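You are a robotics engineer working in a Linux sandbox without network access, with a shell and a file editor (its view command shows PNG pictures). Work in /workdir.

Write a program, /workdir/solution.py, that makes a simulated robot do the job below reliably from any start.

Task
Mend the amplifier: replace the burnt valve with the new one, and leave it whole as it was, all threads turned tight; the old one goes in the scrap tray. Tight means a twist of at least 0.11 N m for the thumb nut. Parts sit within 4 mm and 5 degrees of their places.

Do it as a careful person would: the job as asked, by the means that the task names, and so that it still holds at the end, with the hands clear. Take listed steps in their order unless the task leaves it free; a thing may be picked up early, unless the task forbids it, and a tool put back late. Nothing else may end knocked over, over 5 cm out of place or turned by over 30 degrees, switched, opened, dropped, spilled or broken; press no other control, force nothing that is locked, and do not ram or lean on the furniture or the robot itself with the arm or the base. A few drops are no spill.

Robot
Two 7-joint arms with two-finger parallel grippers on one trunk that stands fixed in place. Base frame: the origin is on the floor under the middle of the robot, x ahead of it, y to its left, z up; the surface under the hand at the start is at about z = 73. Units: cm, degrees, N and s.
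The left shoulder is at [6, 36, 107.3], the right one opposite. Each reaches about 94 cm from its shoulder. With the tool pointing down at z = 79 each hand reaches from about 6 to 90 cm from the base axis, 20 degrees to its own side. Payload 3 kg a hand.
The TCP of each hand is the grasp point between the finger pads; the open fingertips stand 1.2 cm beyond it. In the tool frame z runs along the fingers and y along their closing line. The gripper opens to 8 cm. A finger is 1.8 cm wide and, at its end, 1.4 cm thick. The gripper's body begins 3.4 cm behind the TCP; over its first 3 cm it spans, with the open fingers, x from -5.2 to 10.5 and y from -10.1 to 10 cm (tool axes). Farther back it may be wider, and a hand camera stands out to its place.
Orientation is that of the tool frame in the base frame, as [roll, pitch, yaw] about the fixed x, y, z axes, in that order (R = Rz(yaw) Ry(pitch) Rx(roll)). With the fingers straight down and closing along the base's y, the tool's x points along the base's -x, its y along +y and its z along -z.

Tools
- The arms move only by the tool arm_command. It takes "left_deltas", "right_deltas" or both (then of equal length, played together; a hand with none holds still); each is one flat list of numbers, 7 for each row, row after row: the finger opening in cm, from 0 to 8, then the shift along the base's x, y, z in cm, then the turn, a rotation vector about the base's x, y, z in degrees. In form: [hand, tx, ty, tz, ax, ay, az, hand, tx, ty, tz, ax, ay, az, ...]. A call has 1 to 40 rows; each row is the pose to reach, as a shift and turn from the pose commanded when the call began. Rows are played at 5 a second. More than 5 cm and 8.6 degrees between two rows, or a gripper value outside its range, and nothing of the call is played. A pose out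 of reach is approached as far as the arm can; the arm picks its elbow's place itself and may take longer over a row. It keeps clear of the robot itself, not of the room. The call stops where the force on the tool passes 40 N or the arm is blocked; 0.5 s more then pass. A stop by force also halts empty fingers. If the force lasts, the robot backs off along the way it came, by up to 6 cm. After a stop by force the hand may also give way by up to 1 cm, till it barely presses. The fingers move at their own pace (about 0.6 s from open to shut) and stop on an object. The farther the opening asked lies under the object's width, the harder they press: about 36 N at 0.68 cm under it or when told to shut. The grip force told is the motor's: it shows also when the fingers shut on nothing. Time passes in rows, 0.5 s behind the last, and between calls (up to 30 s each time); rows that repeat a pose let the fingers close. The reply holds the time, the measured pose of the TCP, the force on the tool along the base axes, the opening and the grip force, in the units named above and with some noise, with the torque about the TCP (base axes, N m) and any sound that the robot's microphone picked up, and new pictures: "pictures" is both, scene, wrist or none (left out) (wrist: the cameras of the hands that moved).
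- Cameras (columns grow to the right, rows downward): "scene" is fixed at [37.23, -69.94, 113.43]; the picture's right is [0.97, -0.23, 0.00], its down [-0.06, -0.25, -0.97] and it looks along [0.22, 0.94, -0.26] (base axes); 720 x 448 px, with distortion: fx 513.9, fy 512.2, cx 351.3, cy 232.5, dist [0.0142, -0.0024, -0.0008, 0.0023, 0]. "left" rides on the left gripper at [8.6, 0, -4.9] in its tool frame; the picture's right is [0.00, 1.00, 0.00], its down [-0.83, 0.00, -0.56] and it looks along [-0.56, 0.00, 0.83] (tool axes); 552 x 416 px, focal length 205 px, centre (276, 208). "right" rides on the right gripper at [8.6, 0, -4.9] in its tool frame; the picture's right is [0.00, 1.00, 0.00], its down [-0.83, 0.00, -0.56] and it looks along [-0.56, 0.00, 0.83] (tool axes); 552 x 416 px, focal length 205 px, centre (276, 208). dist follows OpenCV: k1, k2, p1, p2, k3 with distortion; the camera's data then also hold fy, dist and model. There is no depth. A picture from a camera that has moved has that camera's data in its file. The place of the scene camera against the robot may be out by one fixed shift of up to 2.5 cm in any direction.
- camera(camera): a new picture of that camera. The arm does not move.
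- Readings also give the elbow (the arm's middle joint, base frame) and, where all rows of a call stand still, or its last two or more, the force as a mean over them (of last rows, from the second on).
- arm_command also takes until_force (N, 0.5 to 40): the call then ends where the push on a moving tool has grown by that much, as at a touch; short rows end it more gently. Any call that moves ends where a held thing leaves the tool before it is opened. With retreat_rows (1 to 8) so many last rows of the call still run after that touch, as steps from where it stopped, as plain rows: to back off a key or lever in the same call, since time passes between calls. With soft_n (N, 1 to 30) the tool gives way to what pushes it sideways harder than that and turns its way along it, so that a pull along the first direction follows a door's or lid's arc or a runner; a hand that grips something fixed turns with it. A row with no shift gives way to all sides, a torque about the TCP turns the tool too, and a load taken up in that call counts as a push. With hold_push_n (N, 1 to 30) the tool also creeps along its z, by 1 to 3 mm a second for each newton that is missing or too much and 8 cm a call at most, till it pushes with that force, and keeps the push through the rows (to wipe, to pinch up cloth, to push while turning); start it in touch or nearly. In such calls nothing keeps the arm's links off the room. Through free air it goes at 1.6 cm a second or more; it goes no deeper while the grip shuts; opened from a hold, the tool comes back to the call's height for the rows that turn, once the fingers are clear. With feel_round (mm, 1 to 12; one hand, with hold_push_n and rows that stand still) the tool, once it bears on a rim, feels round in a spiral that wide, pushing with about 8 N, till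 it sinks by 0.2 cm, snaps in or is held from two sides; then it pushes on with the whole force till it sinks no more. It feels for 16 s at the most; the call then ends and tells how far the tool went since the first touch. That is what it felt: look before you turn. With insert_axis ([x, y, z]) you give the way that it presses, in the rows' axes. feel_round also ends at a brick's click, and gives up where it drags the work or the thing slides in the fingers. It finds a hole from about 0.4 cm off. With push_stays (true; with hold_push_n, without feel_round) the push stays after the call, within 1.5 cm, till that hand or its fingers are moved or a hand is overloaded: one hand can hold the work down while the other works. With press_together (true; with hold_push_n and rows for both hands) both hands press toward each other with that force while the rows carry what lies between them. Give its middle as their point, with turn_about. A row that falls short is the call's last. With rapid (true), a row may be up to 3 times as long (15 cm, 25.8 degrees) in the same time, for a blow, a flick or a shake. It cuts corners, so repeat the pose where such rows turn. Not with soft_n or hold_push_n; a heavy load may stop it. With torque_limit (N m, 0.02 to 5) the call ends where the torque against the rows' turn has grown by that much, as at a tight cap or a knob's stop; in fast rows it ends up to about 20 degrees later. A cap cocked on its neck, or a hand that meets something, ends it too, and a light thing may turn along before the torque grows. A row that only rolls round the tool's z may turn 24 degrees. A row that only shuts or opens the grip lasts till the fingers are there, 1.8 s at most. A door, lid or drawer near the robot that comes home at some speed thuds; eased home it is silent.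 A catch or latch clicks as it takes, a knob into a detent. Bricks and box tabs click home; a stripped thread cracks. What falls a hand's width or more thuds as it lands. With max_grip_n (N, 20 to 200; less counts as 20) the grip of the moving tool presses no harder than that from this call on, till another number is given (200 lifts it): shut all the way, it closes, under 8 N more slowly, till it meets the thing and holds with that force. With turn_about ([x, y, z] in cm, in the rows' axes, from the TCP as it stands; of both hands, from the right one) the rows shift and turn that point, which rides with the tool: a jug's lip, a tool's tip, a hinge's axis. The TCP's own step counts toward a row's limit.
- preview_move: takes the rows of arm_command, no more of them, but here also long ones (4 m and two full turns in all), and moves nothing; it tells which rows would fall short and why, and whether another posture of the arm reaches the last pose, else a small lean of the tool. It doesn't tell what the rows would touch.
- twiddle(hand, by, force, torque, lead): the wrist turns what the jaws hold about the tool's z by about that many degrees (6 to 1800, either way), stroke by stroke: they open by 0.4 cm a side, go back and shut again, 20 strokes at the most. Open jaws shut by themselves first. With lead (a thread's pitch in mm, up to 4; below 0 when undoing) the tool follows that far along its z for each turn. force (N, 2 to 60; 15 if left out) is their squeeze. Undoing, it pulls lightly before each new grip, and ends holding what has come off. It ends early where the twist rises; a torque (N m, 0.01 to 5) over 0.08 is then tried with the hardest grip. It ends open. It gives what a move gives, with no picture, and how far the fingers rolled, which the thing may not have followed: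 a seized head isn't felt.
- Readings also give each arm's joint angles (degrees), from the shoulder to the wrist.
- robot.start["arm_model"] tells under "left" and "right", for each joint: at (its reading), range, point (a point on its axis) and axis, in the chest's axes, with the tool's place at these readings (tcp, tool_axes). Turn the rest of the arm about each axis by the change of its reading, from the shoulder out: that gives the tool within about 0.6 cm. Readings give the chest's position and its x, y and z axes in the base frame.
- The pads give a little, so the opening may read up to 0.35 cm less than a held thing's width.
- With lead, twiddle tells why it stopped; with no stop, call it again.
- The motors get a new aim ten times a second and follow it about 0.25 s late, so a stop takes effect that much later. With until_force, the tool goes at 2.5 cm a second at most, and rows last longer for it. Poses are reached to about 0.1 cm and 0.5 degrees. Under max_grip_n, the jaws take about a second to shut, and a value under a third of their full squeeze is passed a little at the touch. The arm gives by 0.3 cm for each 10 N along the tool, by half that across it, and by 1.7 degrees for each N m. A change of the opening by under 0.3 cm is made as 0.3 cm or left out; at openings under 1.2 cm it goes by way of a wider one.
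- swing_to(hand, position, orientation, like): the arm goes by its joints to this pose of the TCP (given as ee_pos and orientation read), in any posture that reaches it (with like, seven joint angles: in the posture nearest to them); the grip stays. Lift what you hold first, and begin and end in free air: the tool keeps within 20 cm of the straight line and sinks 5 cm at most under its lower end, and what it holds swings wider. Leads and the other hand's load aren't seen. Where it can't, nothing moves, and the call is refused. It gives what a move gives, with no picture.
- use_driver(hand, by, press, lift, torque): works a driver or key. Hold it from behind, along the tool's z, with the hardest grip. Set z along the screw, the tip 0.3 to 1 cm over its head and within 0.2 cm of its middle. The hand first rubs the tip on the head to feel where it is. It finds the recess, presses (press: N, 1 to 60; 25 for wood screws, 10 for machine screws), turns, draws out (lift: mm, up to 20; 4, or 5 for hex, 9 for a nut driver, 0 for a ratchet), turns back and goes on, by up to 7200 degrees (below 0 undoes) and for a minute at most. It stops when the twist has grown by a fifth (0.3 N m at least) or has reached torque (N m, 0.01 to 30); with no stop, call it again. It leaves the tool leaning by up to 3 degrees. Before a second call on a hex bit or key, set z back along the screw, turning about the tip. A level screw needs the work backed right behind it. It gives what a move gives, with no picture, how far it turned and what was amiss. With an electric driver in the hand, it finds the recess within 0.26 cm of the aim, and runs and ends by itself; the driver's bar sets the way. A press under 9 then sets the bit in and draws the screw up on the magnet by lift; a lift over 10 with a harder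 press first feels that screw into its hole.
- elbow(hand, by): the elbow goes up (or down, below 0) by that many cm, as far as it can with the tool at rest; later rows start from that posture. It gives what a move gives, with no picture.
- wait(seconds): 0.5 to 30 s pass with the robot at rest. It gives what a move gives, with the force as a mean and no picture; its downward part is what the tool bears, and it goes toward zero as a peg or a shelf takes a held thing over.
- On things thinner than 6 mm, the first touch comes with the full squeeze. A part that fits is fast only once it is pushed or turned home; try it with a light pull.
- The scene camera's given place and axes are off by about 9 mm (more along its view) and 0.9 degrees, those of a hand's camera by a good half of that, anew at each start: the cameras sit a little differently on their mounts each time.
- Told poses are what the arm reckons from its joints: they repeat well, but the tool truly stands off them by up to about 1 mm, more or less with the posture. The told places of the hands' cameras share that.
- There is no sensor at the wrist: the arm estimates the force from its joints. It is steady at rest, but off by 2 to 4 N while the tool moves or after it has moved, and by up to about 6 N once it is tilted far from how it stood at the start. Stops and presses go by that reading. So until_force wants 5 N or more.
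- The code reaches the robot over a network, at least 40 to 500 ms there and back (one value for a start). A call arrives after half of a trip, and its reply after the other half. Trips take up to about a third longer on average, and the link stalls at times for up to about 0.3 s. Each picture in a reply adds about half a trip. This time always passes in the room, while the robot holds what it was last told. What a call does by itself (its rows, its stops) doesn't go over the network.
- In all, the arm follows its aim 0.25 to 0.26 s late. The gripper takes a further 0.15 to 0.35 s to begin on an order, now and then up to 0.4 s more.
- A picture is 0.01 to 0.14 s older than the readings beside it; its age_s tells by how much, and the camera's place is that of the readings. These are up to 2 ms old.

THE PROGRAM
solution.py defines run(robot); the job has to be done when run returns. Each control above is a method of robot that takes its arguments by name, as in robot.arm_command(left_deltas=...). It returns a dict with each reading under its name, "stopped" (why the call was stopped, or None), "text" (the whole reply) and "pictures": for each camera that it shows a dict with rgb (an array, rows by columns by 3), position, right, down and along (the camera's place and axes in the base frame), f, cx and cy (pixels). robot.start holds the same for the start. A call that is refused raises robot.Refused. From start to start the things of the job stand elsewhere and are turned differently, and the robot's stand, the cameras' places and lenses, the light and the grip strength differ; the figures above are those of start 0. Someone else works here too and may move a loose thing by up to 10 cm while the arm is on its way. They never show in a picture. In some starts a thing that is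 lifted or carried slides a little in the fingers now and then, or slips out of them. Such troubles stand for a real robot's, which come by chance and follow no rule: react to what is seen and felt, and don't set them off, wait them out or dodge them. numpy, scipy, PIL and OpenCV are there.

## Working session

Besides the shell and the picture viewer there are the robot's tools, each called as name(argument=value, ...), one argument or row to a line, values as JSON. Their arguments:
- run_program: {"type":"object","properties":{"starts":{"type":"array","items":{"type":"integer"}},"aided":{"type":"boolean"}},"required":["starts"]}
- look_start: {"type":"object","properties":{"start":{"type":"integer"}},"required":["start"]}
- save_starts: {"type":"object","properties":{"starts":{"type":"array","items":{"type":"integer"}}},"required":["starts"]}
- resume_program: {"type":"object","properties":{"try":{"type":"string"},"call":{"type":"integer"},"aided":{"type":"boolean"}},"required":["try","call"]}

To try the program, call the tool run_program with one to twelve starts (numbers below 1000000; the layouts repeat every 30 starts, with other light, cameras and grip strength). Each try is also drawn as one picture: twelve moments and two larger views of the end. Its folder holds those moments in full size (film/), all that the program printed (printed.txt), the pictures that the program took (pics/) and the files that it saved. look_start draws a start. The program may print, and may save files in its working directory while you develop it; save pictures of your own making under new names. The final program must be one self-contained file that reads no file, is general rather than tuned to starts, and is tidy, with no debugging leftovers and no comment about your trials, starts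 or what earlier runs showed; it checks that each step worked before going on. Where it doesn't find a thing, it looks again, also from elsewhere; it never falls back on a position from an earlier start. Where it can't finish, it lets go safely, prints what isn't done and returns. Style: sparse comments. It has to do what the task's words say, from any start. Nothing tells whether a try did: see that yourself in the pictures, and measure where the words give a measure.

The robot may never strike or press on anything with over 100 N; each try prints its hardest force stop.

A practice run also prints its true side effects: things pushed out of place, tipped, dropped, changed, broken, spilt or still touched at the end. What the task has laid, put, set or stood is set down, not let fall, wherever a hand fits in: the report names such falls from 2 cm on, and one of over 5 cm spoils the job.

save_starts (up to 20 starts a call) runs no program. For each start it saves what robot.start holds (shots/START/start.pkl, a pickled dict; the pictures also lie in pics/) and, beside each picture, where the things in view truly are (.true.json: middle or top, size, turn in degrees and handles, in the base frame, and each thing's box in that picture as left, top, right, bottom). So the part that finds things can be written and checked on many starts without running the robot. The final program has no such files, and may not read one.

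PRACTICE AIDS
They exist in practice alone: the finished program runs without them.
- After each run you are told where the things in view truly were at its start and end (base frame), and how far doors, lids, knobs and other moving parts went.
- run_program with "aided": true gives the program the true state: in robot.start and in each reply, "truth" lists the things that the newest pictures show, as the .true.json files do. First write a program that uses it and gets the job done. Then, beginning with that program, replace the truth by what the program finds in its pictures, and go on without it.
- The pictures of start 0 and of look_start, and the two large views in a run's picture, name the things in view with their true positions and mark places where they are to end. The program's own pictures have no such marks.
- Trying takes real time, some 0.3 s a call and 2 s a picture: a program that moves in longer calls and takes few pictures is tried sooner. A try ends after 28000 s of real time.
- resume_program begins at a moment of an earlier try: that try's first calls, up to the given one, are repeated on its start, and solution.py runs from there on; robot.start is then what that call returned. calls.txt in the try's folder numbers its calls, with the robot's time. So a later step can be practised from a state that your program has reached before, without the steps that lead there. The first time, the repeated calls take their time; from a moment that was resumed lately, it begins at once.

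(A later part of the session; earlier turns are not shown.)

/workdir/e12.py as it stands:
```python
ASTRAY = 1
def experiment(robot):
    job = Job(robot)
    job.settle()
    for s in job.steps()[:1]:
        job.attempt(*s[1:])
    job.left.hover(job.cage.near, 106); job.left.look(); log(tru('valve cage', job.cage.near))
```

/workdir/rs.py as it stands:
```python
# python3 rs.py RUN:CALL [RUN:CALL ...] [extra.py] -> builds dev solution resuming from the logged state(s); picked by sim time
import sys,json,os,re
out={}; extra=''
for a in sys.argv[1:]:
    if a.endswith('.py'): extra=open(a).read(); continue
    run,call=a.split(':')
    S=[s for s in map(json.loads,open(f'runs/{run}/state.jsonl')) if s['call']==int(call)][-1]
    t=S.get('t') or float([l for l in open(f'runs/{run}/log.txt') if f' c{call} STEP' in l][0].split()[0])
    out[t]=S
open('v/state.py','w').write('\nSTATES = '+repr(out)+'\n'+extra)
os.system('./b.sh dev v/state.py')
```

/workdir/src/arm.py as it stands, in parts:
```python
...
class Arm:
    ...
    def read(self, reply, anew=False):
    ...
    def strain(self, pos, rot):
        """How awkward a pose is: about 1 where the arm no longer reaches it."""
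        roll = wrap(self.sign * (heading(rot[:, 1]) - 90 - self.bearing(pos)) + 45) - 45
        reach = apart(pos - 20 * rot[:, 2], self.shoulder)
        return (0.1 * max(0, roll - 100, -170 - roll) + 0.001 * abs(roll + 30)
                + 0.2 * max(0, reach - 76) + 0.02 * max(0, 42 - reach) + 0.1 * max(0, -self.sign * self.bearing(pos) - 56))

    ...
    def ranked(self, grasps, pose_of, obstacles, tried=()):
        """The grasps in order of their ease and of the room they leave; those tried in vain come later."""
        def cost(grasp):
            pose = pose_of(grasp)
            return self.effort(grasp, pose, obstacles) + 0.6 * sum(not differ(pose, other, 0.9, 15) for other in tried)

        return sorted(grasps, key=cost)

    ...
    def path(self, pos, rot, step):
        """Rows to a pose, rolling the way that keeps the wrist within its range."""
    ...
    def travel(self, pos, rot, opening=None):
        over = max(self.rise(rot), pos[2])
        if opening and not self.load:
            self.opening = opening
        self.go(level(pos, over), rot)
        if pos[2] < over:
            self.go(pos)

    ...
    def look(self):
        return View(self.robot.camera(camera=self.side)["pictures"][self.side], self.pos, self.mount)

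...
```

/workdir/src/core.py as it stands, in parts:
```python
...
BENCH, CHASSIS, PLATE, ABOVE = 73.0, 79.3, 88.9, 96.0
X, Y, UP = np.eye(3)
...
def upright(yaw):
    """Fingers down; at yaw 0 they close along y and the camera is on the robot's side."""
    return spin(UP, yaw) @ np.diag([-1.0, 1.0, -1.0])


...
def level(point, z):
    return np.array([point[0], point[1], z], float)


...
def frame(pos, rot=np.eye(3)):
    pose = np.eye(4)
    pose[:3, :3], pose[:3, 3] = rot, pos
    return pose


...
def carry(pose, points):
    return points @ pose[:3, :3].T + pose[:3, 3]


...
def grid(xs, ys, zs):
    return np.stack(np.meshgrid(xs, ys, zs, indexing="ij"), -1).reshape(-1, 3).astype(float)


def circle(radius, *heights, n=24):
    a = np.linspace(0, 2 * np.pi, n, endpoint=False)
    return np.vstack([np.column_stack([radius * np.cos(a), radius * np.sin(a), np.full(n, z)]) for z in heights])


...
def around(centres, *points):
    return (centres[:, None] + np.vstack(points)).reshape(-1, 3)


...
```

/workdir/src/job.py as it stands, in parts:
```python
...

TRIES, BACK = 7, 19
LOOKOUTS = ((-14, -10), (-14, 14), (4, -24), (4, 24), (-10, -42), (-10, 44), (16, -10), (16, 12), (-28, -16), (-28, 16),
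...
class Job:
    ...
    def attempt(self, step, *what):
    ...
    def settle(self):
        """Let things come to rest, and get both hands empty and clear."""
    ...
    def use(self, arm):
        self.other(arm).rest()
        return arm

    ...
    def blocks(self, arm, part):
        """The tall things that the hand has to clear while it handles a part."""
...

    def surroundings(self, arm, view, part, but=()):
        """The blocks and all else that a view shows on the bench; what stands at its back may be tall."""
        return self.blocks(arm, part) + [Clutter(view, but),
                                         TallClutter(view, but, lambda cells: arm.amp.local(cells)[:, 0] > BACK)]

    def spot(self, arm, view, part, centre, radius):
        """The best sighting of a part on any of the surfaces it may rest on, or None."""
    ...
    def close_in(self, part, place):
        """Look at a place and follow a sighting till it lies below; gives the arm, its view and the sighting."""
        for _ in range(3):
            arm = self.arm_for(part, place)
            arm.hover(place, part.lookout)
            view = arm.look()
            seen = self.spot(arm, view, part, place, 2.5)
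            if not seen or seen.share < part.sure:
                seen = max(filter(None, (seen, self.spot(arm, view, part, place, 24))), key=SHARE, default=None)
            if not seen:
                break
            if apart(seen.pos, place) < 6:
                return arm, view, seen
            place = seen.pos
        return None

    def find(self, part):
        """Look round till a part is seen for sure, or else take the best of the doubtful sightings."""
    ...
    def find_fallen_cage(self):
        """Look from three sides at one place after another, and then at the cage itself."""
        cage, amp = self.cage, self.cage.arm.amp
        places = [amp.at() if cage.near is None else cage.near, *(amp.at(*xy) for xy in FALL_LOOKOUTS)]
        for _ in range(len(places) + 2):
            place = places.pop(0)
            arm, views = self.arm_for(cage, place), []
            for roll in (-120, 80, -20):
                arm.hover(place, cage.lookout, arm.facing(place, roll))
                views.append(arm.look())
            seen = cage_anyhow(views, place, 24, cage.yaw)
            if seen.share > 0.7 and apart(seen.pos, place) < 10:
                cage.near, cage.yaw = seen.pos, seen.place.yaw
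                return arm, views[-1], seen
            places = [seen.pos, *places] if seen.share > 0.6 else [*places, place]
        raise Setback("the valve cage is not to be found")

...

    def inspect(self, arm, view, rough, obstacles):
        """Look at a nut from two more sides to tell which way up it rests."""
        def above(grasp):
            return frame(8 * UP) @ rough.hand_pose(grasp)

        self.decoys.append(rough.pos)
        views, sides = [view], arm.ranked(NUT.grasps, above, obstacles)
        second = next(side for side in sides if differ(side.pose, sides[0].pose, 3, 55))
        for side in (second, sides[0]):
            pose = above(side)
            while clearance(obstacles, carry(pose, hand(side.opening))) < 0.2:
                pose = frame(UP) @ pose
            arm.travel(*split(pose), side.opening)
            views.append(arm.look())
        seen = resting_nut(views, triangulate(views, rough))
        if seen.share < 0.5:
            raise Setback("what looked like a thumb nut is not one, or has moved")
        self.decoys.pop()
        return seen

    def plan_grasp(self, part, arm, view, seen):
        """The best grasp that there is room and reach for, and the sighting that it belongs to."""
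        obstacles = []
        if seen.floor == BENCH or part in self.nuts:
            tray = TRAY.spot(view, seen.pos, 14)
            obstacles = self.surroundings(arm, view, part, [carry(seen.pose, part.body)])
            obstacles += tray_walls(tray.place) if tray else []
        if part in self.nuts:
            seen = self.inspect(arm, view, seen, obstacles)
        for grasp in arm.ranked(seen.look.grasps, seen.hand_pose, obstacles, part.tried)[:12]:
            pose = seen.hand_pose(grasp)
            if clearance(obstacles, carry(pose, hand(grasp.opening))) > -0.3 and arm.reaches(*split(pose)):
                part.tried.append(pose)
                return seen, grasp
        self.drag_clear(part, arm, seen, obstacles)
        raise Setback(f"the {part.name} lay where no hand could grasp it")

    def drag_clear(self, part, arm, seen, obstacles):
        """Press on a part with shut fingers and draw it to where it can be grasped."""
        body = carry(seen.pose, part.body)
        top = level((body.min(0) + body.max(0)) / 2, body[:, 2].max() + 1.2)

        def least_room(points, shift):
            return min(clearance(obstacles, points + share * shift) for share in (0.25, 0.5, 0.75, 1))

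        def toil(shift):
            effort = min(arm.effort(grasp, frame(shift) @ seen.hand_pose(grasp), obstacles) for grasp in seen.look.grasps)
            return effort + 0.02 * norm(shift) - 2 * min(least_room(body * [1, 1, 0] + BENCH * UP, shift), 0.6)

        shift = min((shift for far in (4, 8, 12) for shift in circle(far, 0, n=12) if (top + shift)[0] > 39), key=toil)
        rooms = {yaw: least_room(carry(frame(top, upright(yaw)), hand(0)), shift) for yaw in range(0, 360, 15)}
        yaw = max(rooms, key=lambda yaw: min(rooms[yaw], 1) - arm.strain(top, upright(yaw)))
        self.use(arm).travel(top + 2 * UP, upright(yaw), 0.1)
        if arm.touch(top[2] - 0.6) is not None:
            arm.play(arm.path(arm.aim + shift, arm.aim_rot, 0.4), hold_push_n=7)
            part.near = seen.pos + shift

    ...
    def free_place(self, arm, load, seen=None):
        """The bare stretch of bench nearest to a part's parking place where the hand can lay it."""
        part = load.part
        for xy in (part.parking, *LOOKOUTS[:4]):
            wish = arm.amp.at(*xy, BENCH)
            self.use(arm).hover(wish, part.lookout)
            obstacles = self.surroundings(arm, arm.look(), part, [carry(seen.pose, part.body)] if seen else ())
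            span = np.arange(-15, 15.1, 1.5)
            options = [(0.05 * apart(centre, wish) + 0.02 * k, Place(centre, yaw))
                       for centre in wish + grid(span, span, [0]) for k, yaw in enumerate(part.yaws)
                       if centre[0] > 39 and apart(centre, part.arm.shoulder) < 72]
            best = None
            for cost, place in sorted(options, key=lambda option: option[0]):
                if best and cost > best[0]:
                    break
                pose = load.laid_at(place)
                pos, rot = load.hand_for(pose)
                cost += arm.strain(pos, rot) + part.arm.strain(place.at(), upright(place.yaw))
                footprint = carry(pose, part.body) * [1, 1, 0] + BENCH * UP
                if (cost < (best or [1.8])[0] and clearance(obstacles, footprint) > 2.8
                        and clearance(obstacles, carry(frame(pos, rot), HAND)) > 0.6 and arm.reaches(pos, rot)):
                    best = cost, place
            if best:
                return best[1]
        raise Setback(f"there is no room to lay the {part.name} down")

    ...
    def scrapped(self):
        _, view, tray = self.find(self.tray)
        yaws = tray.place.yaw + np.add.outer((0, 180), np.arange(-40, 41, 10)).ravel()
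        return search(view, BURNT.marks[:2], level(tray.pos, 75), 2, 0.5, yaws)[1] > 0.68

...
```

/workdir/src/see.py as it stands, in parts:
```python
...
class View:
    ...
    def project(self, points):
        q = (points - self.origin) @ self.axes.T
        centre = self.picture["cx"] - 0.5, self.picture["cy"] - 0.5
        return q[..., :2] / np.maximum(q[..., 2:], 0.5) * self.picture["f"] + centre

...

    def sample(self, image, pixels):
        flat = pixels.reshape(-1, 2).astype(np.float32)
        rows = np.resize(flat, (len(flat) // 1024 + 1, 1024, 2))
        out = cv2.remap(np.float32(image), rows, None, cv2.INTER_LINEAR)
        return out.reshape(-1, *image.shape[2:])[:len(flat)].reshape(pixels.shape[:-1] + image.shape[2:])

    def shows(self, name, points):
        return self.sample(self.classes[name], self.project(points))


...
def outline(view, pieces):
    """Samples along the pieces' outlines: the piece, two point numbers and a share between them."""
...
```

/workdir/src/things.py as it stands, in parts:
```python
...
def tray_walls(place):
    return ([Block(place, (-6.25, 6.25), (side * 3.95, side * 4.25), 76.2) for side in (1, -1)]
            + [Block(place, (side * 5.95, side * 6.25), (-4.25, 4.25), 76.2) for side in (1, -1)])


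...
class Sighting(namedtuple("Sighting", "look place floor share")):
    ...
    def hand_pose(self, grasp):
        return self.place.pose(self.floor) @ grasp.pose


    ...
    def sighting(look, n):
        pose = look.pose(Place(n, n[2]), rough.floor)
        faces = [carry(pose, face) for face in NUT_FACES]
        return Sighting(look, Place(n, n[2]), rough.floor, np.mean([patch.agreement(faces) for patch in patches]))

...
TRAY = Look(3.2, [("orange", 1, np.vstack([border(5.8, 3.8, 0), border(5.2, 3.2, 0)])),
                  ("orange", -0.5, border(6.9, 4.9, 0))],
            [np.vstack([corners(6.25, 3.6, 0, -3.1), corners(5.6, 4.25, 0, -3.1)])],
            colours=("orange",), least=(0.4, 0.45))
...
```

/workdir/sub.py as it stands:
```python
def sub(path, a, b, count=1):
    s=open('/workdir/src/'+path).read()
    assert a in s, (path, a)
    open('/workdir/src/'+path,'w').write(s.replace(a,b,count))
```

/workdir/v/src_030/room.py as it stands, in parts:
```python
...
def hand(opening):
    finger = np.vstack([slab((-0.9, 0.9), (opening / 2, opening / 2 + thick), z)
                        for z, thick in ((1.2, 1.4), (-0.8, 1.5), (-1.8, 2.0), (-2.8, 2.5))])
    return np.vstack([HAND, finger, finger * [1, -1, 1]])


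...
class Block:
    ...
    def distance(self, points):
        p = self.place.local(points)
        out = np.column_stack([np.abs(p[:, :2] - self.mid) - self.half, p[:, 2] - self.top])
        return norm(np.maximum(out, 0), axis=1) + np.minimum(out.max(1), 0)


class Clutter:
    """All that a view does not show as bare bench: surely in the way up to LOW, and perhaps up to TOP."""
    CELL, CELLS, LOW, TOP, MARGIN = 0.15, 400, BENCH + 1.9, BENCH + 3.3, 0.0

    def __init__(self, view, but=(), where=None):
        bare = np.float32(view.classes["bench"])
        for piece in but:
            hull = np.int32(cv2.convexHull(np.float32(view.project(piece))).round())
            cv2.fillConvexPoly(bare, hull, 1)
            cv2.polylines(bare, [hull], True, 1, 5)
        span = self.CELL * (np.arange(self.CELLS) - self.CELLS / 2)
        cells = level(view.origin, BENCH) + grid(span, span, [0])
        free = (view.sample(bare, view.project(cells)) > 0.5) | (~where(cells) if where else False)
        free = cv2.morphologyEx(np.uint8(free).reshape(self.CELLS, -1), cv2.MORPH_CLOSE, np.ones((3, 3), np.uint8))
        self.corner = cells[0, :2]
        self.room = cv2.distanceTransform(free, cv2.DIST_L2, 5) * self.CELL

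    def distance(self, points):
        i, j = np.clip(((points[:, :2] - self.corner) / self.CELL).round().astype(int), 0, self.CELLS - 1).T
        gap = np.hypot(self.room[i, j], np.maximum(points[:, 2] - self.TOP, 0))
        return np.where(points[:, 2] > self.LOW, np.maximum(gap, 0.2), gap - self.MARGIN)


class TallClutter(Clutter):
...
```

```bash
cd /workdir; cut -c1-200 runs/034_start4/log.txt | grep -v resid
```

```text
   756 c326 STEP 11 valve cage
   784 c338   #6 fallen left ? [73.53, 38.81, 77.02] yaw -83.8 share 0.84 | err [3.33, 0.51] z 77.0 yaw -84.0 tilt 90 tilt [0.99, 0.11, 0.02]
   793 c341    stop left [68.7, 38.29, 82.21] touch
   798 c342   dragged valve cage [68.78, 46.13, 82.22] [73.53, 46.81, 77.02]
   798 c342 PRINT Setback: the valve cage lay where no hand could grasp it
   821 c353   #9 fallen left ? [73.68, 44.35, 77.08] yaw -90.5 share 0.80 | err [3.38, 0.05] z 77.0 yaw -90.0 tilt 90 tilt [1.0, -0.01, 0.02]
   830 c356    stop left [68.89, 44.35, 82.22] touch
   837 c357   dragged valve cage [68.95, 32.43, 82.22] [73.68, 32.35, 77.08]
   837 c357 PRINT Setback: the valve cage lay where no hand could grasp it
   859 c367   #12 fallen left ? [73.82, 34.24, 76.98] yaw -87.4 share 0.84 | err [3.32, 0.24] z 77.0 yaw -87.0 tilt 90 tilt [1.0, 0.05, 0.01]
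   868 c370    stop left [68.93, 33.9, 82.22] touch
   874 c371   dragged valve cage [62.92, 44.33, 82.23] [67.82, 44.64, 76.98]
   874 c371 PRINT Setback: the valve cage lay where no hand could grasp it
   896 c381   #15 fallen left ? [69.88, 40.65, 77.21] yaw -92.1 share 0.84 | err [3.38, -0.05] z 77.0 yaw -92.0 tilt 90 tilt [1.0, -0.04, 0.01]
   896 c382    preview every row is in reach ['every row is in reach', 'pictures', 'stopped', 'text', 'truth']
   900 c385    preview left hand would fall short: row 9 (row 9: joint 2, 5 at its end (1 is at the shoulder); short by 10.2 cm and 3.0 degrees; no clear 
   900 c386    preview left hand would fall short: row 8, 9 (row 8: joint 5 at its end (1 is at the shoulder); short by 0.3 cm and 3.0 degrees; no clear  
   900 c387    preview left hand would fall short: row 9 (row 9: joint 5 at its end (1 is at the shoulder); short by 10.8 cm and 3.0 degrees; no clear po 
   900 c388    preview left hand would fall short: row 9 (row 9: joint 2, 5 at its end (1 is at the shoulder); short by 10.2 cm and 2.0 degrees; no clear 
   900 c389    preview left hand would fall short: row 8, 9 (row 8: joint 5 at its end (1 is at the shoulder); short by 0.4 cm and 3.0 degrees; no clear  
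   900 c390    preview left hand would fall short: row 9 (row 9: joint 5 at its end (1 is at the shoulder); short by 10.7 cm and 2.0 degrees; no clear po 
   900 c391    preview left hand would fall short: row 8, 9 (row 8: joint 5 at its end (1 is at the shoulder); short by 0.3 cm and 3.0 degrees; no clear  
   900 c392    preview left hand would fall short: row 9 (row 9: joint 2, 5 at its end (1 is at the shoulder); short by 10.1 cm and 2.0 degrees; no clear 
   900 c393    preview left hand would fall short: row 8, 9 (row 8: joint 5 at its end (1 is at the shoulder); short by 0.3 cm and 3.0 degrees; no clear  
   900 c394    preview left hand would fall short: row 9 (row 9: joint 5 at its end (1 is at the shoulder); short by 10.7 cm and 2.0 degrees; no clear po 
   900 c395    preview left hand would fall short: row 9 (row 9: joint 5 at its end (1 is at the shoulder); short by 10.6 cm and 2.0 degrees; no clear po 
   900 c396   #16 berth [60.6, 38.0] -45.0
   908 c399   #17 again ? [69.88, 40.65, 77.21] yaw -92.1 share 0.84 | err [27.28, 12.25] z 73.6 yaw 169.0 tilt 0
   909 c401   #18 again ? [69.88, 40.65, 77.21] yaw -92.1 share 0.84 | err [27.28, 12.25] z 73.6 yaw 169.0 tilt 0
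   914 c403   grip left valve cage 0.94 40.3 [72.45, 40.55, 77.25] ([0.0, 2.6, 4.5], 'z', [-0.33, 0.01, -0.94], 'turn', 89)
   918 c406   swing [54.0, -0.0, 0.0] up [0.57, -0.02, 0.82] [0.55]
   918 c406   #19 hold SLID pose [0.0, -0.69, 2.68] 0.0 now ([0.0, -0.69, 2.68], 0.0) | true [-0.16, -1.34, 5.93] tilt 32
   928 c410    stop left [60.62, 38.04, 85.56] touch
   935 c415   #20 check_amp [-0.02, -0.04] 0.1 alike 0.71
   935 c415   #20 again DAMPER [58.74, 7.27, 88.0] yaw -89.7 share 0.98 | err [0.14, -0.03] z 87.3 yaw -90.0 tilt 0
   938 c417   #21 find left CAGE [60.99, 38.44, 82.7] yaw -45.2 share 1.00 | err [0.09, 0.04] z 79.3 yaw -45.0 tilt 0
   942 c421   #22 again CAGE [60.93, 38.48, 82.7] yaw -45.3 share 0.76 | err [0.03, 0.08] z 79.3 yaw -45.0 tilt 0
   943 c423   #23 again CAGE [60.95, 38.44, 82.7] yaw -45.4 share 0.88 | err [0.05, 0.04] z 79.3 yaw -45.0 tilt 0
   949 c426   grip left valve cage 0.94 39.8 [60.94, 38.46, 85.2] handy
   956 c430   #24 hold  pose [0.0, 0.0, 2.5] 0.0 now ([-0.03, 0.0, 2.5], -0.0) | true [-0.06, -0.08, 5.84] tilt 0
   967 c434    stop left [58.62, 8.98, 91.4] touch
   971 c437   #25 again CAGE [58.67, 8.91, 88.9] yaw -89.5 share 0.78 | err [0.07, 0.01] z 85.5 yaw -90.0 tilt 0
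   974 c439 {'name': 'valve cage', 'centre': [58.6, 8.9, 85.5], 'size': [20.0, 8.0, 12.7], 'yaw': -90.0, 'tilt': 0, 'foot_top_z': [79.2, 91.9]}
   974 c439 END cpu 15
```

```bash
cd /workdir && python3 - <<'E'
from sub import sub
s=open('/workdir/src/room.py').read()
a=s.index('class Clutter:'); b=s.index('        free = cv2.morphologyEx')
s=s[:a]+'''class Clutter:
    """All that no view shows as bare bench: surely in the way up to LOW, and perhaps up to TOP."""
    CELL, CELLS, LOW, TOP, MARGIN = 0.15, 400, BENCH + 1.9, BENCH + 3.3, 0.0

    def __init__(self, views, but=None, where=None):
        span = self.CELL * (np.arange(self.CELLS) - self.CELLS / 2)
        cells = level(np.mean([view.origin for view in views], 0), BENCH) + grid(span, span, [0])
        free = np.any([view.shows("bench", cells) > 0.5 for view in views], 0)
        if but is not None:
            free |= np.all([view.covers(but, cells) for view in views], 0)
        if where:
            free |= ~where(cells)
'''+s[b:]
open('/workdir/src/room.py','w').write(s)
sub('see.py','''    def sample(self''','''    def covers(self, body, points):
        """Which of the points lie within the body's outline."""
        mask, hull = np.zeros(self.rgb.shape[:2]), np.int32(cv2.convexHull(np.float32(self.project(body))).round())
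        cv2.fillConvexPoly(mask, hull, 1)
        return self.sample(cv2.polylines(mask, [hull], True, 1, 5), self.project(points)) > 0.5

    def sample(self''')
J='job.py'
sub(J,'''    def surroundings(self, arm, view, part, but=()):
        """The blocks and all else that a view shows on the bench; what stands at its back may be tall."""
        return self.blocks(arm, part) + [Clutter(view, but),
                                         TallClutter(view, but, lambda''','''    def surroundings(self, arm, views, part, seen):
        """The blocks and all that the views show on the bench besides the part; what stands at its back may be tall."""
        but = carry(seen.pose, part.body) if seen else None
        return self.blocks(arm, part) + [Clutter(views, but),
                                         TallClutter(views, but, lambda''')
sub(J,'''gives the arm, its view and the sighting."""''','''gives the arm, its views and the sighting."""''')
sub(J,'                return arm, view, seen','                return arm, [view], seen')
sub(J,'return arm, views[-1], seen','return arm, views, seen')
sub(J,'def inspect(self, arm, view, rough, obstacles)','def inspect(self, arm, views, rough, obstacles)')
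sub(J,'views, sides = [view], arm.ranked(','sides = arm.ranked(')
sub(J,'def plan_grasp(self, part, arm, view, seen)','def plan_grasp(self, part, arm, views, seen)')
sub(J,'''            tray = TRAY.spot(view, seen.pos, 14)
            obstacles = self.surroundings(arm, view, part, [carry(seen.pose, part.body)])
            obstacles += tray_walls(tray.place) if tray else []
        if part in self.nuts:
            seen = self.inspect(arm, view, seen, obstacles)''','''            tray = TRAY.spot(views[-1], seen.pos, 14)
            obstacles = self.surroundings(arm, views, part, seen) + (tray_walls(tray.place) if tray else [])
        if part in self.nuts:
            seen = self.inspect(arm, views, seen, obstacles)''')
sub(J,'self.surroundings(arm, arm.look(), part, [carry(seen.pose, part.body)] if seen else ())','self.surroundings(arm, [arm.look()], part, seen)')
sub(J,'''        _, view, tray = self.find(self.tray)''','''        _, (view,), tray = self.find(self.tray)''')
E
python3 rs.py 030_start0:187 030_start23:205 030_start24:198 030_start27:191 030_start28:213 028_start4:323 028_start5:380 e12.py
```

```text
1739 solution.py
```

resume_program(
  try="028_start4",
  call=323,
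  aided=true,
)

```text
start 4: the program ran to its end; ended at 861 s after 72 calls; force stops 0; side effects: none; picture: runs/035_start4/film.png
truly, at the start (base frame, cm): valve cage middle [58.6, 9.0, 85.5], turned -90.0 degrees; valve middle [58.6, 10.2, 83.3], turned -90.0 degrees; valve middle [38.7, -13.5, 74.6], turned -3.0 degrees; thumb nut middle [55.8, 17.8, 89.5], turned -90.0 degrees; thumb nut middle [61.4, 17.8, 89.5], turned -90.0 degrees; thumb nut middle [55.8, 0.2, 89.5], turned -90.0 degrees; thumb nut middle [61.4, 0.2, 89.5], turned -90.0 degrees; burnt valve middle [58.6, 4.4, 83.3], turned -90.0 degrees; scrap top [68.3, -14.0, 73.4], turned -90.0 degrees; valve holder middle [55.3, -12.5, 73.9], turned -90.0 degrees; covered pickup middle [56.8, -27.3, 74.2], turned -94.0 degrees; scrap tray middle [68.3, -14.0, 74.6], turned -90.0 degrees; tailpiece middle [71.3, -28.0, 73.7], turned -93.0 degrees; open-coil pickup middle [56.8, -34.5, 74.2], turned -87.0 degrees; guitar bridge middle [70.8, -34.5, 73.6], turned -86.0 degrees
truly, at the end (base frame, cm): valve cage middle [58.7, 9.1, 85.5], turned -90.0 degrees; valve middle [58.6, 10.2, 83.3], turned -90.0 degrees; valve middle [58.6, 4.4, 83.3], turned 180.0 degrees; thumb nut middle [42.6, 1.6, 73.6], turned 109.0 degrees; thumb nut middle [42.6, 7.2, 73.6], turned 106.0 degrees; burnt valve middle [68.1, -13.9, 74.9], turned 0.0 degrees; scrap top [68.3, -14.0, 73.4], turned -90.0 degrees; jack box middle [59.7, 54.8, 73.9], turned -87.0 degrees; open-coil pickup middle [56.8, -34.5, 74.2], turned -87.0 degrees; saddle box middle [52.1, 55.0, 73.8], turned -94.0 degrees; covered pickup middle [56.8, -27.3, 74.2], turned -94.0 degrees; valve amp middle [61.1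, 9.0, 81.4], turned -90.0 degrees; guitar body middle [65.7, -63.0, 77.0], turned -90.0 degrees; pin box middle [59.9, 64.2, 73.8], turned -96.0 degrees; pick tin middle [52.3, 64.5, 73.8], turned -85.0 degrees; guitar bridge middle [70.8, -34.5, 73.6], turned -86.0 degrees
truly, parts that move: brown parts box right lid wing turns from 90 (shut) to 0 (open) degrees: 0 at the start, 0 to 0 on the way, 0 at the end; brown parts box right back ear turns from 90 (shut) to 0 (open) degrees: 0 at the start, 0 to 0 on the way, 0 at the end
```

resume_program(
  try="030_start27",
  call=191,
  aided=true,
)

```text
start 27: the program ran to its end; ended at 531 s after 34 calls; force stops 0; side effects: none; picture: runs/036_start27/film.png
truly, at the start (base frame, cm): valve cage middle [58.6, -1.0, 85.5], turned -90.0 degrees; valve middle [58.6, 0.2, 83.3], turned -90.0 degrees; valve middle [46.1, -22.4, 74.5], turned 168.0 degrees; thumb nut middle [55.8, 7.8, 89.5], turned -90.0 degrees; thumb nut middle [61.4, 7.8, 89.5], turned -90.0 degrees; thumb nut middle [55.8, -9.8, 89.5], turned -90.0 degrees; thumb nut middle [61.4, -9.8, 89.5], turned -90.0 degrees; burnt valve middle [58.6, -5.6, 83.3], turned -90.0 degrees; scrap top [65.6, -23.0, 73.4], turned -107.0 degrees; valve holder middle [55.3, -22.5, 73.9], turned -90.0 degrees; covered pickup middle [56.8, -37.3, 74.2], turned -94.0 degrees; scrap tray middle [65.6, -23.0, 74.6], turned -107.0 degrees; open-coil pickup middle [56.8, -44.5, 74.2], turned -87.0 degrees; valve amp middle [61.2, -1.0, 81.4], turned -90.0 degrees; tailpiece middle [71.3, -38.0, 73.7], turned -93.0 degrees; guitar bridge middle [70.8, -44.5, 73.6], turned -86.0 degrees
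truly, at the end (base frame, cm): valve damper middle [58.5, -2.7, 87.3], turned -90.0 degrees; valve cage middle [57.7, 27.9, 79.3], turned -90.0 degrees; valve middle [58.6, 0.2, 83.3], turned -90.0 degrees; valve middle [46.1, -22.4, 74.5], turned 168.0 degrees; thumb nut middle [47.6, 21.5, 73.6], turned -81.0 degrees; thumb nut middle [40.5, -23.4, 73.6], turned -98.0 degrees; thumb nut middle [49.1, -29.5, 73.6], turned -82.0 degrees; burnt valve middle [58.6, -5.6, 83.3], turned -90.0 degrees; scrap top [65.6, -23.0, 73.4], turned -107.0 degrees; open-coil pickup middle [56.8, -44.5, 74.2], turned -87.0 degrees; jack box middle [59.7, 44.8, 73.9], turned -87.0 degrees; covered pickup middle [56.8, -37.3, 74.2], turned -94.0 degrees; saddle box middle [52.1, 45.0, 73.8], turned -94.0 degrees; leaflet middle [86.9, 8.4, 86.3], turned -90.0 degrees; valve amp middle [61.1, -1.0, 81.4], turned -90.0 degrees; pin box middle [59.9, 54.2, 73.8], turned -96.0 degrees
truly, parts that move: brown parts box right side turns from 90 (shut) to 0 (open) degrees: 0 at the start, 0 to 0 on the way, 0 at the end; brown parts box right back ear turns from 90 (shut) to 0 (open) degrees: 0 at the start, 0 to 0 on the way, 0 at the end
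```

resume_program(
  try="028_start5",
  call=380,
  aided=true,
)

```text
start 5: the program ran to its end; ended at 1120 s after 172 calls; force stops 0; side effects: none; picture: runs/037_start5/film.png
truly, at the start (base frame, cm): valve cage middle [58.6, 9.0, 85.5], turned -90.0 degrees; valve middle [58.6, 10.2, 83.3], turned -90.0 degrees; valve middle [47.3, -0.7, 74.5], turned 107.0 degrees; thumb nut middle [55.8, 17.8, 89.5], turned -90.0 degrees; thumb nut middle [61.4, 17.8, 89.5], turned -90.0 degrees; thumb nut middle [55.8, 0.2, 89.5], turned -90.0 degrees; thumb nut middle [61.4, 0.2, 89.5], turned -90.0 degrees; burnt valve middle [58.6, 4.4, 83.3], turned -90.0 degrees; scrap top [68.3, -14.0, 73.4], turned -90.0 degrees; covered pickup middle [56.8, -27.3, 74.2], turned -94.0 degrees; valve holder middle [55.3, -12.5, 73.9], turned -90.0 degrees; open-coil pickup middle [56.8, -34.5, 74.2], turned -87.0 degrees; scrap tray middle [68.3, -14.0, 74.6], turned -90.0 degrees; tailpiece middle [71.3, -28.0, 73.7], turned -93.0 degrees; guitar bridge middle [70.8, -34.5, 73.6], turned -86.0 degrees; valve amp middle [61.1, 9.0, 81.4], turned -90.0 degrees
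truly, at the end (base frame, cm): valve cage middle [58.6, 9.0, 85.5], turned -90.0 degrees; valve middle [58.6, 10.2, 83.3], turned -90.0 degrees; valve middle [58.6, 4.4, 83.3], turned 171.0 degrees; thumb nut middle [45.3, 20.8, 74.0], turned 119.0 degrees; thumb nut middle [40.7, 28.3, 73.6], turned 163.0 degrees; thumb nut middle [41.1, 1.6, 73.6], turned 150.0 degrees; thumb nut middle [42.6, 7.3, 73.6], turned 109.0 degrees; burnt valve middle [68.9, -13.9, 74.9], turned -2.0 degrees; scrap top [68.4, -14.0, 73.4], turned -90.0 degrees; jack box middle [59.7, 54.8, 73.9], turned -87.0 degrees; open-coil pickup middle [56.8, -34.5, 74.2], turned -87.0 degrees; saddle box middle [52.1, 55.0, 73.8], turned -94.0 degrees; covered pickup middle [56.8, -27.3, 74.2], turned -94.0 degrees; valve amp middle [61.1, 9.0, 81.4], turned -90.0 degrees; leaflet middle [91.0, 16.6, 86.3], turned -90.0 degrees; guitar body middle [65.7, -63.0, 77.0], turned -90.0 degrees
truly, parts that move: brown parts box right side turns from 90 (shut) to 0 (open) degrees: 0 at the start, 0 to 0 on the way, 0 at the end; brown parts box right back ear turns from 90 (shut) to 0 (open) degrees: 0 at the start, 0 to 0 on the way, 0 at the end; brown parts box right front ear turns from 90 (shut) to 0 (open) degrees: -0 at the start, -0 to -0 on the way, -0 at the end
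870 Setback: the left hand did not get where it was sent
900 Setback: the left hand did not get where it was sent
929 Setback: the left hand did not get where it was sent
959 Setback: the left hand did not get where it was sent
993 Setback: the left hand did not get where it was sent
1025 Setback: the valve cage lay where no hand could grasp it
```

```bash
cd /workdir; for r in runs/03[567]_*; do echo == $r; cut -c1-180 $r/log.txt | grep -v "resid\|preview\|again"; done
```

```text
== runs/035_start4
   756 c326 STEP 11 valve cage
   784 c338   #6 fallen left ? [73.53, 38.81, 77.05] yaw -83.9 share 0.83 | err [3.33, 0.51] z 77.0 yaw -84.0 tilt 90 tilt [0.99, 0.11, 0.02]
   788 c353   #7 berth [60.6, 38.0] -45.0
   801 c360   grip left valve cage 0.94 39.7 [76.08, 39.05, 77.42] ([-0.0, 2.6, 4.4], 'z', [-0.32, -0.04, -0.95], 'turn', 89)
   806 c363   swing [51.0, 0.0, 0.0] up [0.61, 0.07, 0.79] [0.58]
   806 c363   #10 hold SLID pose [-0.0, -0.81, 2.64] -0.0 now ([-0.0, -0.81, 2.64], -0.0) | true [-0.21, -1.67, 5.84] tilt 36
   815 c367    stop left [60.58, 37.96, 85.6] touch
   822 c372   #11 check_amp [-0.06, 0.0] -0.1 alike 0.71
   825 c374   #12 find left CAGE [61.08, 38.42, 82.7] yaw -45.1 share 1.00 | err [0.08, 0.02] z 79.3 yaw -45.0 tilt 0
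   836 c383   grip left valve cage 0.94 40.0 [61.12, 38.39, 85.22] handy
   844 c387   #15 hold  pose [0.0, 0.0, 2.5] 0.0 now ([0.11, 0.0, 2.5], -0.0) | true [0.0, -0.03, 5.92] tilt 1
   853 c390    stop left [58.72, 9.03, 91.45] touch
   860 c395 {'name': 'valve cage', 'centre': [58.7, 9.1, 85.5], 'size': [20.0, 8.0, 12.7], 'yaw': -90.0, 'tilt': 0, 'foot_top_z': [79.2, 91.9]}
   860 c395 END cpu 6
== runs/036_start27
   482 c194 STEP 6 valve cage
   494 c200   #3 fallen left ? [59.09, 0.64, 89.83] yaw -88.3 share 0.79 | err [0.09, -0.36] z 86.1 yaw -89.0 tilt 6 tilt [0.01, -0.12, 0.99]
   498 c204   #4 berth [57.6, 28.0] -90.0
   509 c211   grip left valve cage 0.96 34.9 [59.11, 0.37, 92.3] ([0.3, 0.0, 19.3], 'z', [-0.01, 0.12, -0.99], 'turn', 7)
   511 c214   swing [0.0, -0.0, 0.0] up [0.01, -0.12, 0.99] [0.61]
   511 c214   #7 hold  pose [0.0, 0.0, 2.5] -0.0 now ([0.0, 0.0, 2.5], -0.0) | true [-0.11, 0.0, 6.21] tilt 6
   522 c218    stop left [57.65, 27.97, 85.55] touch
   529 c223   #8 find left CAGE [57.67, 27.95, 82.7] yaw -90.2 share 0.95 | err [-0.03, 0.05] z 79.3 yaw -90.0 tilt 0
   530 c225 {'name': 'valve cage', 'centre': [57.7, 27.9, 79.3], 'size': [20.0, 8.0, 12.7], 'yaw': -90.0, 'tilt': 0, 'foot_top_z': [73.0, 85.7]}
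   530 c225 END cpu 3
== runs/037_start5
   832 c383 STEP 11 valve cage
   859 c395   #6 fallen left ? [39.77, 36.24, 77.26] yaw -69.4 share 0.89 | err [-3.03, -1.16] z 77.0 yaw -69.0 tilt 90 tilt [-0.94, -0.35, 0.03]
   864 c400   #7 berth [60.6, 38.0] -45.0
   870 c404 PRINT Setback: the left hand did not get where it was sent
   889 c414   #10 fallen left ? [39.69, 36.35, 77.18] yaw -69.0 share 0.87 | err [-3.11, -1.05] z 77.0 yaw -69.0 tilt 90 tilt [-0.93, -0.36, 0.02]
   894 c419   #11 berth [60.6, 38.0] -45.0
   900 c422 PRINT Setback: the left hand did not get where it was sent
   919 c432   #14 fallen left ? [39.68, 36.32, 77.17] yaw -69.0 share 0.88 | err [-3.12, -1.08] z 77.0 yaw -69.0 tilt 90 tilt [-0.93, -0.36, 0.02]
   923 c437   #15 berth [60.6, 38.0] -45.0
   929 c440 PRINT Setback: the left hand did not get where it was sent
   948 c450   #18 fallen left ? [39.65, 36.35, 77.15] yaw -69.1 share 0.88 | err [-3.15, -1.05] z 77.0 yaw -69.0 tilt 90 tilt [-0.93, -0.36, 0.02]
   953 c455   #19 berth [54.6, 38.0] -90.0
   959 c458 PRINT Setback: the left hand did not get where it was sent
   983 c468   #22 fallen left ? [39.69, 36.3, 77.22] yaw -69.0 share 0.90 | err [-3.11, -1.1] z 77.0 yaw -69.0 tilt 90 tilt [-0.93, -0.36, 0.02]
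   987 c473   #23 berth [60.6, 38.0] -45.0
   993 c476 PRINT Setback: the left hand did not get where it was sent
  1013 c486   #26 fallen left ? [39.7, 36.22, 77.05] yaw -69.4 share 0.87 | err [-3.1, -1.18] z 77.0 yaw -69.0 tilt 90 tilt [-0.94, -0.35, 0.02]
  1022 c493    stop left [44.21, 37.92, 82.23] touch
  1025 c494   dragged valve cage [48.17, 37.89, 82.21] [43.7, 36.22, 77.05]
  1025 c494 PRINT Setback: the valve cage lay where no hand could grasp it
  1047 c504   #29 fallen left ? [43.65, 36.13, 77.21] yaw -67.2 share 0.86 | err [-3.05, -1.27] z 77.0 yaw -67.0 tilt 90 tilt [-0.92, -0.39, 0.02]
  1051 c509   #30 berth [60.6, 38.0] -45.0
  1063 c517   grip left valve cage 0.92 28.7 [41.29, 35.07, 77.31] ([0.0, -2.6, 4.5], 'z', [0.3, 0.13, -0.95], 'turn', 89)
  1067 c520   swing [-48.0, -0.0, 0.0] up [-0.6, -0.25, 0.76] [0.64]
  1067 c520   #33 hold SLID pose [0.0, 0.94, 2.6] -0.0 now ([0.0, 0.94, 2.6], -0.0) | true [-0.03, 2.22, 5.65] tilt 42
  1076 c524    stop left [60.77, 38.09, 85.36] touch
  1083 c529   #34 check_amp [-0.08, -0.02] -0.1 alike 0.74
  1086 c531   #35 find left CAGE [60.61, 38.04, 82.7] yaw -45.3 share 1.00 | err [0.01, 0.04] z 79.3 yaw -45.0 tilt 0
  1095 c539   grip left valve cage 0.92 29.2 [60.6, 38.04, 85.16] handy
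  1102 c543   #38 hold  pose [0.0, 0.0, 2.5] 0.0 now ([0.01, 0.0, 2.5], -0.0) | true [-0.01, 0.08, 5.8] tilt 0
  1113 c547    stop left [58.58, 9.01, 91.36] touch
  1120 c552 {'name': 'valve cage', 'centre': [58.6, 9.0, 85.5], 'size': [20.0, 8.0, 12.7], 'yaw': -90.0, 'tilt': 0, 'foot_top_z': [79.2, 91.9]}
  1120 c552 END cpu 22
```

```bash
cd /workdir && cut -c1-220 runs/037_start5/log.txt | grep "resid\|preview" | head -24
```

```text
   859 c396    preview every row is in reach ['every row is in reach', 'pictures', 'stopped', 'text', 'truth']
   864 c399    preview every row is in reach 
   867 c401    resid left [0.47, 0.17, 0.18] [-0.2, 0.0, 1.5] [36.0, 35.0, 96.0] q7 -110.5
   868 c402    resid left [0.24, -0.19, 0.09] [-0.3, 0.6, 0.0] [36.0, 35.0, 96.0] q7 -113.0
   869 c403    resid left [0.24, -0.19, 11.68] [-0.3, 0.6, 0.0] [36.0, 35.0, 84.0] q7 -113.0
   870 c404    resid left [0.43, -0.1, 10.78] [-0.2, 0.7, 0.0] [36.0, 35.0, 84.0] q7 -113.2
   899 c421    resid left [0.12, -0.07, 11.69] [0.1, 0.3, 0.0] [36.0, 35.0, 84.0] q7 -111.1
   900 c422    resid left [0.28, -0.05, 10.74] [0.2, 0.3, 0.0] [36.0, 35.0, 84.0] q7 -111.2
   928 c439    resid left [0.09, -0.09, 11.63] [-0.1, 0.4, 0.1] [36.0, 35.0, 84.0] q7 -111.1
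   929 c440    resid left [0.24, -0.11, 10.7] [-0.1, 0.4, 0.1] [36.0, 35.0, 84.0] q7 -111.1
   948 c451    preview left hand would fall short: row 9, 10 (row 9: joint 2, 4 at its end (1 is at the shoulder); short by 1.7 cm and 16.0 degrees; anot 
   957 c456    resid left [0.3, 0.04, 0.08] [0.4, -0.1, -0.8] [36.0, 35.0, 96.0] q7 67.8
   958 c457    resid left [0.55, 0.03, 10.9] [0.3, 0.0, -0.9] [36.0, 35.0, 84.0] q7 67.6
   959 c458    resid left [0.65, -0.02, 9.76] [0.6, 0.4, -0.9] [36.0, 35.0, 84.0] q7 67.8
   992 c475    resid left [0.13, -0.03, 11.62] [0.4, -0.1, 0.2] [36.0, 35.0, 84.0] q7 -110.4
   993 c476    resid left [0.32, -0.05, 10.71] [0.0, 0.3, 0.3] [36.0, 35.0, 84.0] q7 -110.8
  1013 c487    preview left hand would fall short: row 10 (row 10: joint 2, 4 at its end (1 is at the shoulder); short by 16.4 cm and 0.0 degrees; anothe 
  1013 c488    preview left hand would fall short: row 8, 9, 10 (row 8: joint 2, 4 at its end (1 is at the shoulder); short by 0.3 cm and 2.0 degrees; an 
  1013 c489    preview left hand would fall short: row 5 (row 5: joint 2, 4 at its end (1 is at the shoulder); short by 16.3 cm and 0.0 degrees; another  
  1013 c490    preview left hand would fall short: row 4, 5 (row 4: joint 2, 4 at its end (1 is at the shoulder); short by 1.9 cm and 7.0 degrees; anothe 
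  1058 c513    resid left [0.03, 0.09, -0.29] [0.1, -0.2, -0.2] [40.0, 35.0, 81.0] q7 -125.4
```

```bash
cd /workdir && python3 - <<'E'
from sub import sub
J='job.py'
sub(J,'''        for grasp in arm.ranked(seen.look.grasps, seen.hand_pose, obstacles, part.tried)[:12]:
''','''        low = carry(seen.pose, part.body)[:, 2].max() < 81.8
        worth_trying = 0 if low and len(part.tried) > 1 else 12
        for grasp in arm.ranked(seen.look.grasps, seen.hand_pose, obstacles, part.tried)[:worth_trying]:
''')
sub(J,'''        self.drag_clear(part, arm, seen, obstacles)
        raise''','''        if low:
            part.tried = []
            self.drag_clear(part, arm, seen, obstacles)
        raise''')
sub(J,'TRIES, BACK = 7, 19','TRIES, BACK = 9, 19')
E
cat > e13.py <<'E'
def experiment(robot):
    job = Job(robot)
    job.settle()
    job.attempt(job.put_back, job.damper)
    for part in (job.nuts[3], job.nuts[1], job.valve):
        arm, views, seen = job.find(part)
        obstacles = job.surroundings(arm, views, part, seen)
        if part in job.nuts: seen = job.inspect(arm, views, seen, obstacles)
        job.drag_clear(part, arm, seen, obstacles); job.settle()
        job.find(part)
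E
python3 rs.py 030_start28:213 e13.py
```

```text
1746 solution.py
```

resume_program(
  try="030_start28",
  call=213,
  aided=true,
)

```text
start 28: the program ran to its end; ended at 742 s after 102 calls; force stops 0; side effects: none; picture: runs/038_start28/film.png
truly, at the start (base frame, cm): valve cage middle [58.6, 9.0, 85.5], turned -90.0 degrees; valve middle [58.6, 10.2, 83.3], turned -90.0 degrees; valve middle [42.2, -9.2, 74.5], turned 144.0 degrees; thumb nut middle [55.8, 17.8, 89.5], turned -90.0 degrees; thumb nut middle [61.4, 17.8, 89.5], turned -90.0 degrees; thumb nut middle [55.8, 0.2, 89.5], turned -90.0 degrees; thumb nut middle [61.4, 0.2, 89.5], turned -90.0 degrees; burnt valve middle [58.6, 4.4, 83.3], turned -90.0 degrees; scrap top [68.3, -14.0, 73.4], turned -90.0 degrees; valve amp middle [61.1, 9.0, 81.4], turned -90.0 degrees; valve holder middle [55.3, -12.5, 73.9], turned -90.0 degrees; scrap tray middle [68.3, -14.0, 74.6], turned -90.0 degrees; covered pickup middle [56.8, -27.3, 74.2], turned -94.0 degrees
truly, at the end (base frame, cm): valve damper middle [58.7, 7.2, 87.3], turned -90.0 degrees; valve cage middle [57.7, 38.1, 79.3], turned -90.0 degrees; valve middle [58.6, 10.2, 83.3], turned -90.0 degrees; valve middle [40.9, -10.9, 74.5], turned 132.0 degrees; thumb nut middle [41.9, 31.4, 73.6], turned -75.0 degrees; thumb nut middle [47.5, 35.2, 73.6], turned -87.0 degrees; thumb nut middle [43.4, -16.4, 73.6], turned -84.0 degrees; thumb nut middle [47.6, -9.9, 73.6], turned -93.0 degrees; burnt valve middle [58.6, 4.4, 83.3], turned -90.0 degrees; scrap top [68.3, -14.0, 73.4], turned -90.0 degrees; valve holder middle [55.3, -12.5, 73.9], turned -90.0 degrees; covered pickup middle [56.8, -27.3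, 74.2], turned -94.0 degrees; scrap tray middle [68.3, -14.0, 74.6], turned -90.0 degrees; valve amp middle [61.1, 9.0, 81.4], turned -90.0 degrees; open-coil pickup middle [56.8, -34.5, 74.2], turned -87.0 degrees; saddle box middle [52.1, 55.0, 73.8], turned -94.0 degrees
truly, parts that move: brown parts box right side turns from 90 (shut) to 0 (open) degrees: 0 at the start, 0 to 0 on the way, 0 at the end; brown parts box right back ear turns from 90 (shut) to 0 (open) degrees: 0 at the start, 0 to 0 on the way, 0 at the end
566 Setback: the valve damper lay where no hand could grasp it
```

```bash
cd /workdir; for r in runs/038_*; do echo == $r; cut -c1-180 $r/log.txt | grep -v "preview"; done
```

```text
== runs/038_start28
   543 c216 STEP 7 valve damper
   546 c218   #1 check_amp [-0.09, 0.05] 0.0 alike 0.71
   553 c224   #4 find left DAMPER [46.77, 0.58, 74.5] yaw -76.0 share 1.00 | err [-0.03, -0.02] z 73.7 yaw -76.0 tilt 0
   561 c227    stop left [46.77, 0.57, 75.71] touch
   566 c228   dragged valve damper [42.8, -6.42, 75.71] [42.77, -6.34, 74.5]
   566 c228 PRINT Setback: the valve damper lay where no hand could grasp it
   574 c231    resid left [-0.1, 0.1, -0.41] [0.0, 0.1, 0.0] [43.0, -6.0, 96.0] q7 46.3
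   579 c235   #5 check_amp [-0.07, 0.05] 0.0 alike 0.72
   581 c237   #6 find left DAMPER [42.77, -6.64, 74.5] yaw -75.2 share 0.98 | err [-0.03, -0.04] z 73.7 yaw -75.0 tilt 0
   586 c241   #7 again DAMPER [42.78, -6.52, 74.5] yaw -75.0 share 1.00 | err [-0.02, 0.08] z 73.7 yaw -75.0 tilt 0
   588 c243   #8 again DAMPER [42.8, -6.52, 74.5] yaw -75.2 share 0.98 | err [-0.0, 0.08] z 73.7 yaw -75.0 tilt 0
   594 c246   grip left valve damper 3.94 36.1 [42.78, -6.51, 74.37] handy
   601 c250   #9 hold  pose [0.0, 0.0, -0.1] 0.0 now ([-0.08, 0.01, -0.04], 0.1) | true [-0.12, -0.05, 0.64] tilt 0
   608 c254    stop left [58.72, 7.33, 87.92] touch
   612 c257   #10 again DAMPER [58.72, 7.27, 88.0] yaw -89.8 share 0.93 | err [0.02, 0.07] z 87.3 yaw -90.0 tilt 0
   620 c261   #11 find right ANY_NUT [47.47, -13.52, 73.8] yaw 0.0 share 1.00 | err [-0.13, -0.02] z 73.6 yaw -93.0 tilt 0
   629 c268   #13 inspect 0 NUT [47.67, -13.42, 73.88] yaw 0.0 share 0.75 | err [0.07, 0.08] z 73.6 yaw -93.0 tilt 0
   642 c272    stop right [47.66, -13.39, 75.54] touch
   645 c273   dragged thumb nut [47.66, -9.52, 75.53] [47.67, -9.42, 73.88]
   657 c279   #14 find right ANY_NUT [47.57, -10.02, 73.8] yaw 0.0 share 1.00 | err [-0.03, -0.12] z 73.6 yaw -93.0 tilt 0
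   662 c282   #15 find left ANY_NUT [47.37, 31.28, 73.8] yaw 0.0 share 1.00 | err [-0.13, -0.12] z 73.6 yaw -87.0 tilt 0
   676 c289   #17 inspect 0 NUT [47.57, 31.43, 73.88] yaw 0.0 share 0.73 | err [0.07, 0.03] z 73.6 yaw -87.0 tilt 0
   688 c293    stop left [47.59, 31.42, 75.55] touch
   691 c294   dragged thumb nut [47.59, 35.25, 75.56] [47.57, 35.43, 73.88]
   699 c297    resid left [-0.05, 0.18, -0.26] [-0.1, 0.1, -0.0] [48.0, 35.0, 96.0] q7 -27.0
   702 c300   #18 find left ANY_NUT [47.28, 35.15, 73.8] yaw 0.0 share 1.00 | err [-0.22, -0.05] z 73.6 yaw -87.0 tilt 0
   704 c301    resid left [-0.03, 0.16, -0.27] [0.1, 0.0, 0.0] [45.0, 46.0, 108.0] q7 -38.4
   710 c305   #20 find right VALVE [37.77, -12.82, 74.55] yaw 210.1 share 0.67 | err [-0.03, -0.12] z 74.6 yaw 132.0 tilt 92
   727 c308    stop right [37.9, -12.79, 77.39] touch
   730 c309   dragged new valve [41.23, -10.8, 77.38] [41.23, -10.82, 74.55]
   741 c315   #21 find right VALVE [40.88, -10.97, 74.55] yaw 211.2 share 0.69 | err [-0.02, -0.07] z 74.5 yaw 132.0 tilt 92
   741 c315 END cpu 20
```

```bash
cd /workdir && python3 - <<'E'
from sub import sub
s=open('/workdir/src/job.py').read()
a=s.index('        def least_room('); b=s.index('        self.use(arm).travel(top + 2 * UP')
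s=s[:a]+'''        def crowding(points, shift):
            swept = around(np.outer(np.linspace(0.2, 1, 5), shift), points)
            return 40 * sum((0.5 - obstacle.distance(swept)).clip(0).mean() for obstacle in obstacles)

        def toil(shift):
            effort = min(arm.effort(grasp, frame(shift) @ seen.hand_pose(grasp), obstacles) for grasp in seen.look.grasps)
            return effort + 0.02 * norm(shift) + crowding(body * [1, 1, 0] + BENCH * UP, shift)

        shift = min((shift for far in (4, 8, 12) for shift in circle(far, 0, n=12) if (top + shift)[0] > 39), key=toil)
        rot = min(map(upright, range(0, 360, 15)),
                  key=lambda rot: 10 * crowding(carry(frame(top, rot), hand(0)), shift) + arm.strain(top, rot))
'''+s[b:].replace('travel(top + 2 * UP, upright(yaw), 0.1)','travel(top + 2 * UP, rot, 0.1)').replace('arm.path(arm.aim + shift, arm.aim_rot, 0.4)','arm.path(arm.aim + shift, rot, 0.4)')
open('/workdir/src/job.py','w').write(s)
E
python3 rs.py 030_start28:213 e13.py
```

```text
1747 solution.py
```

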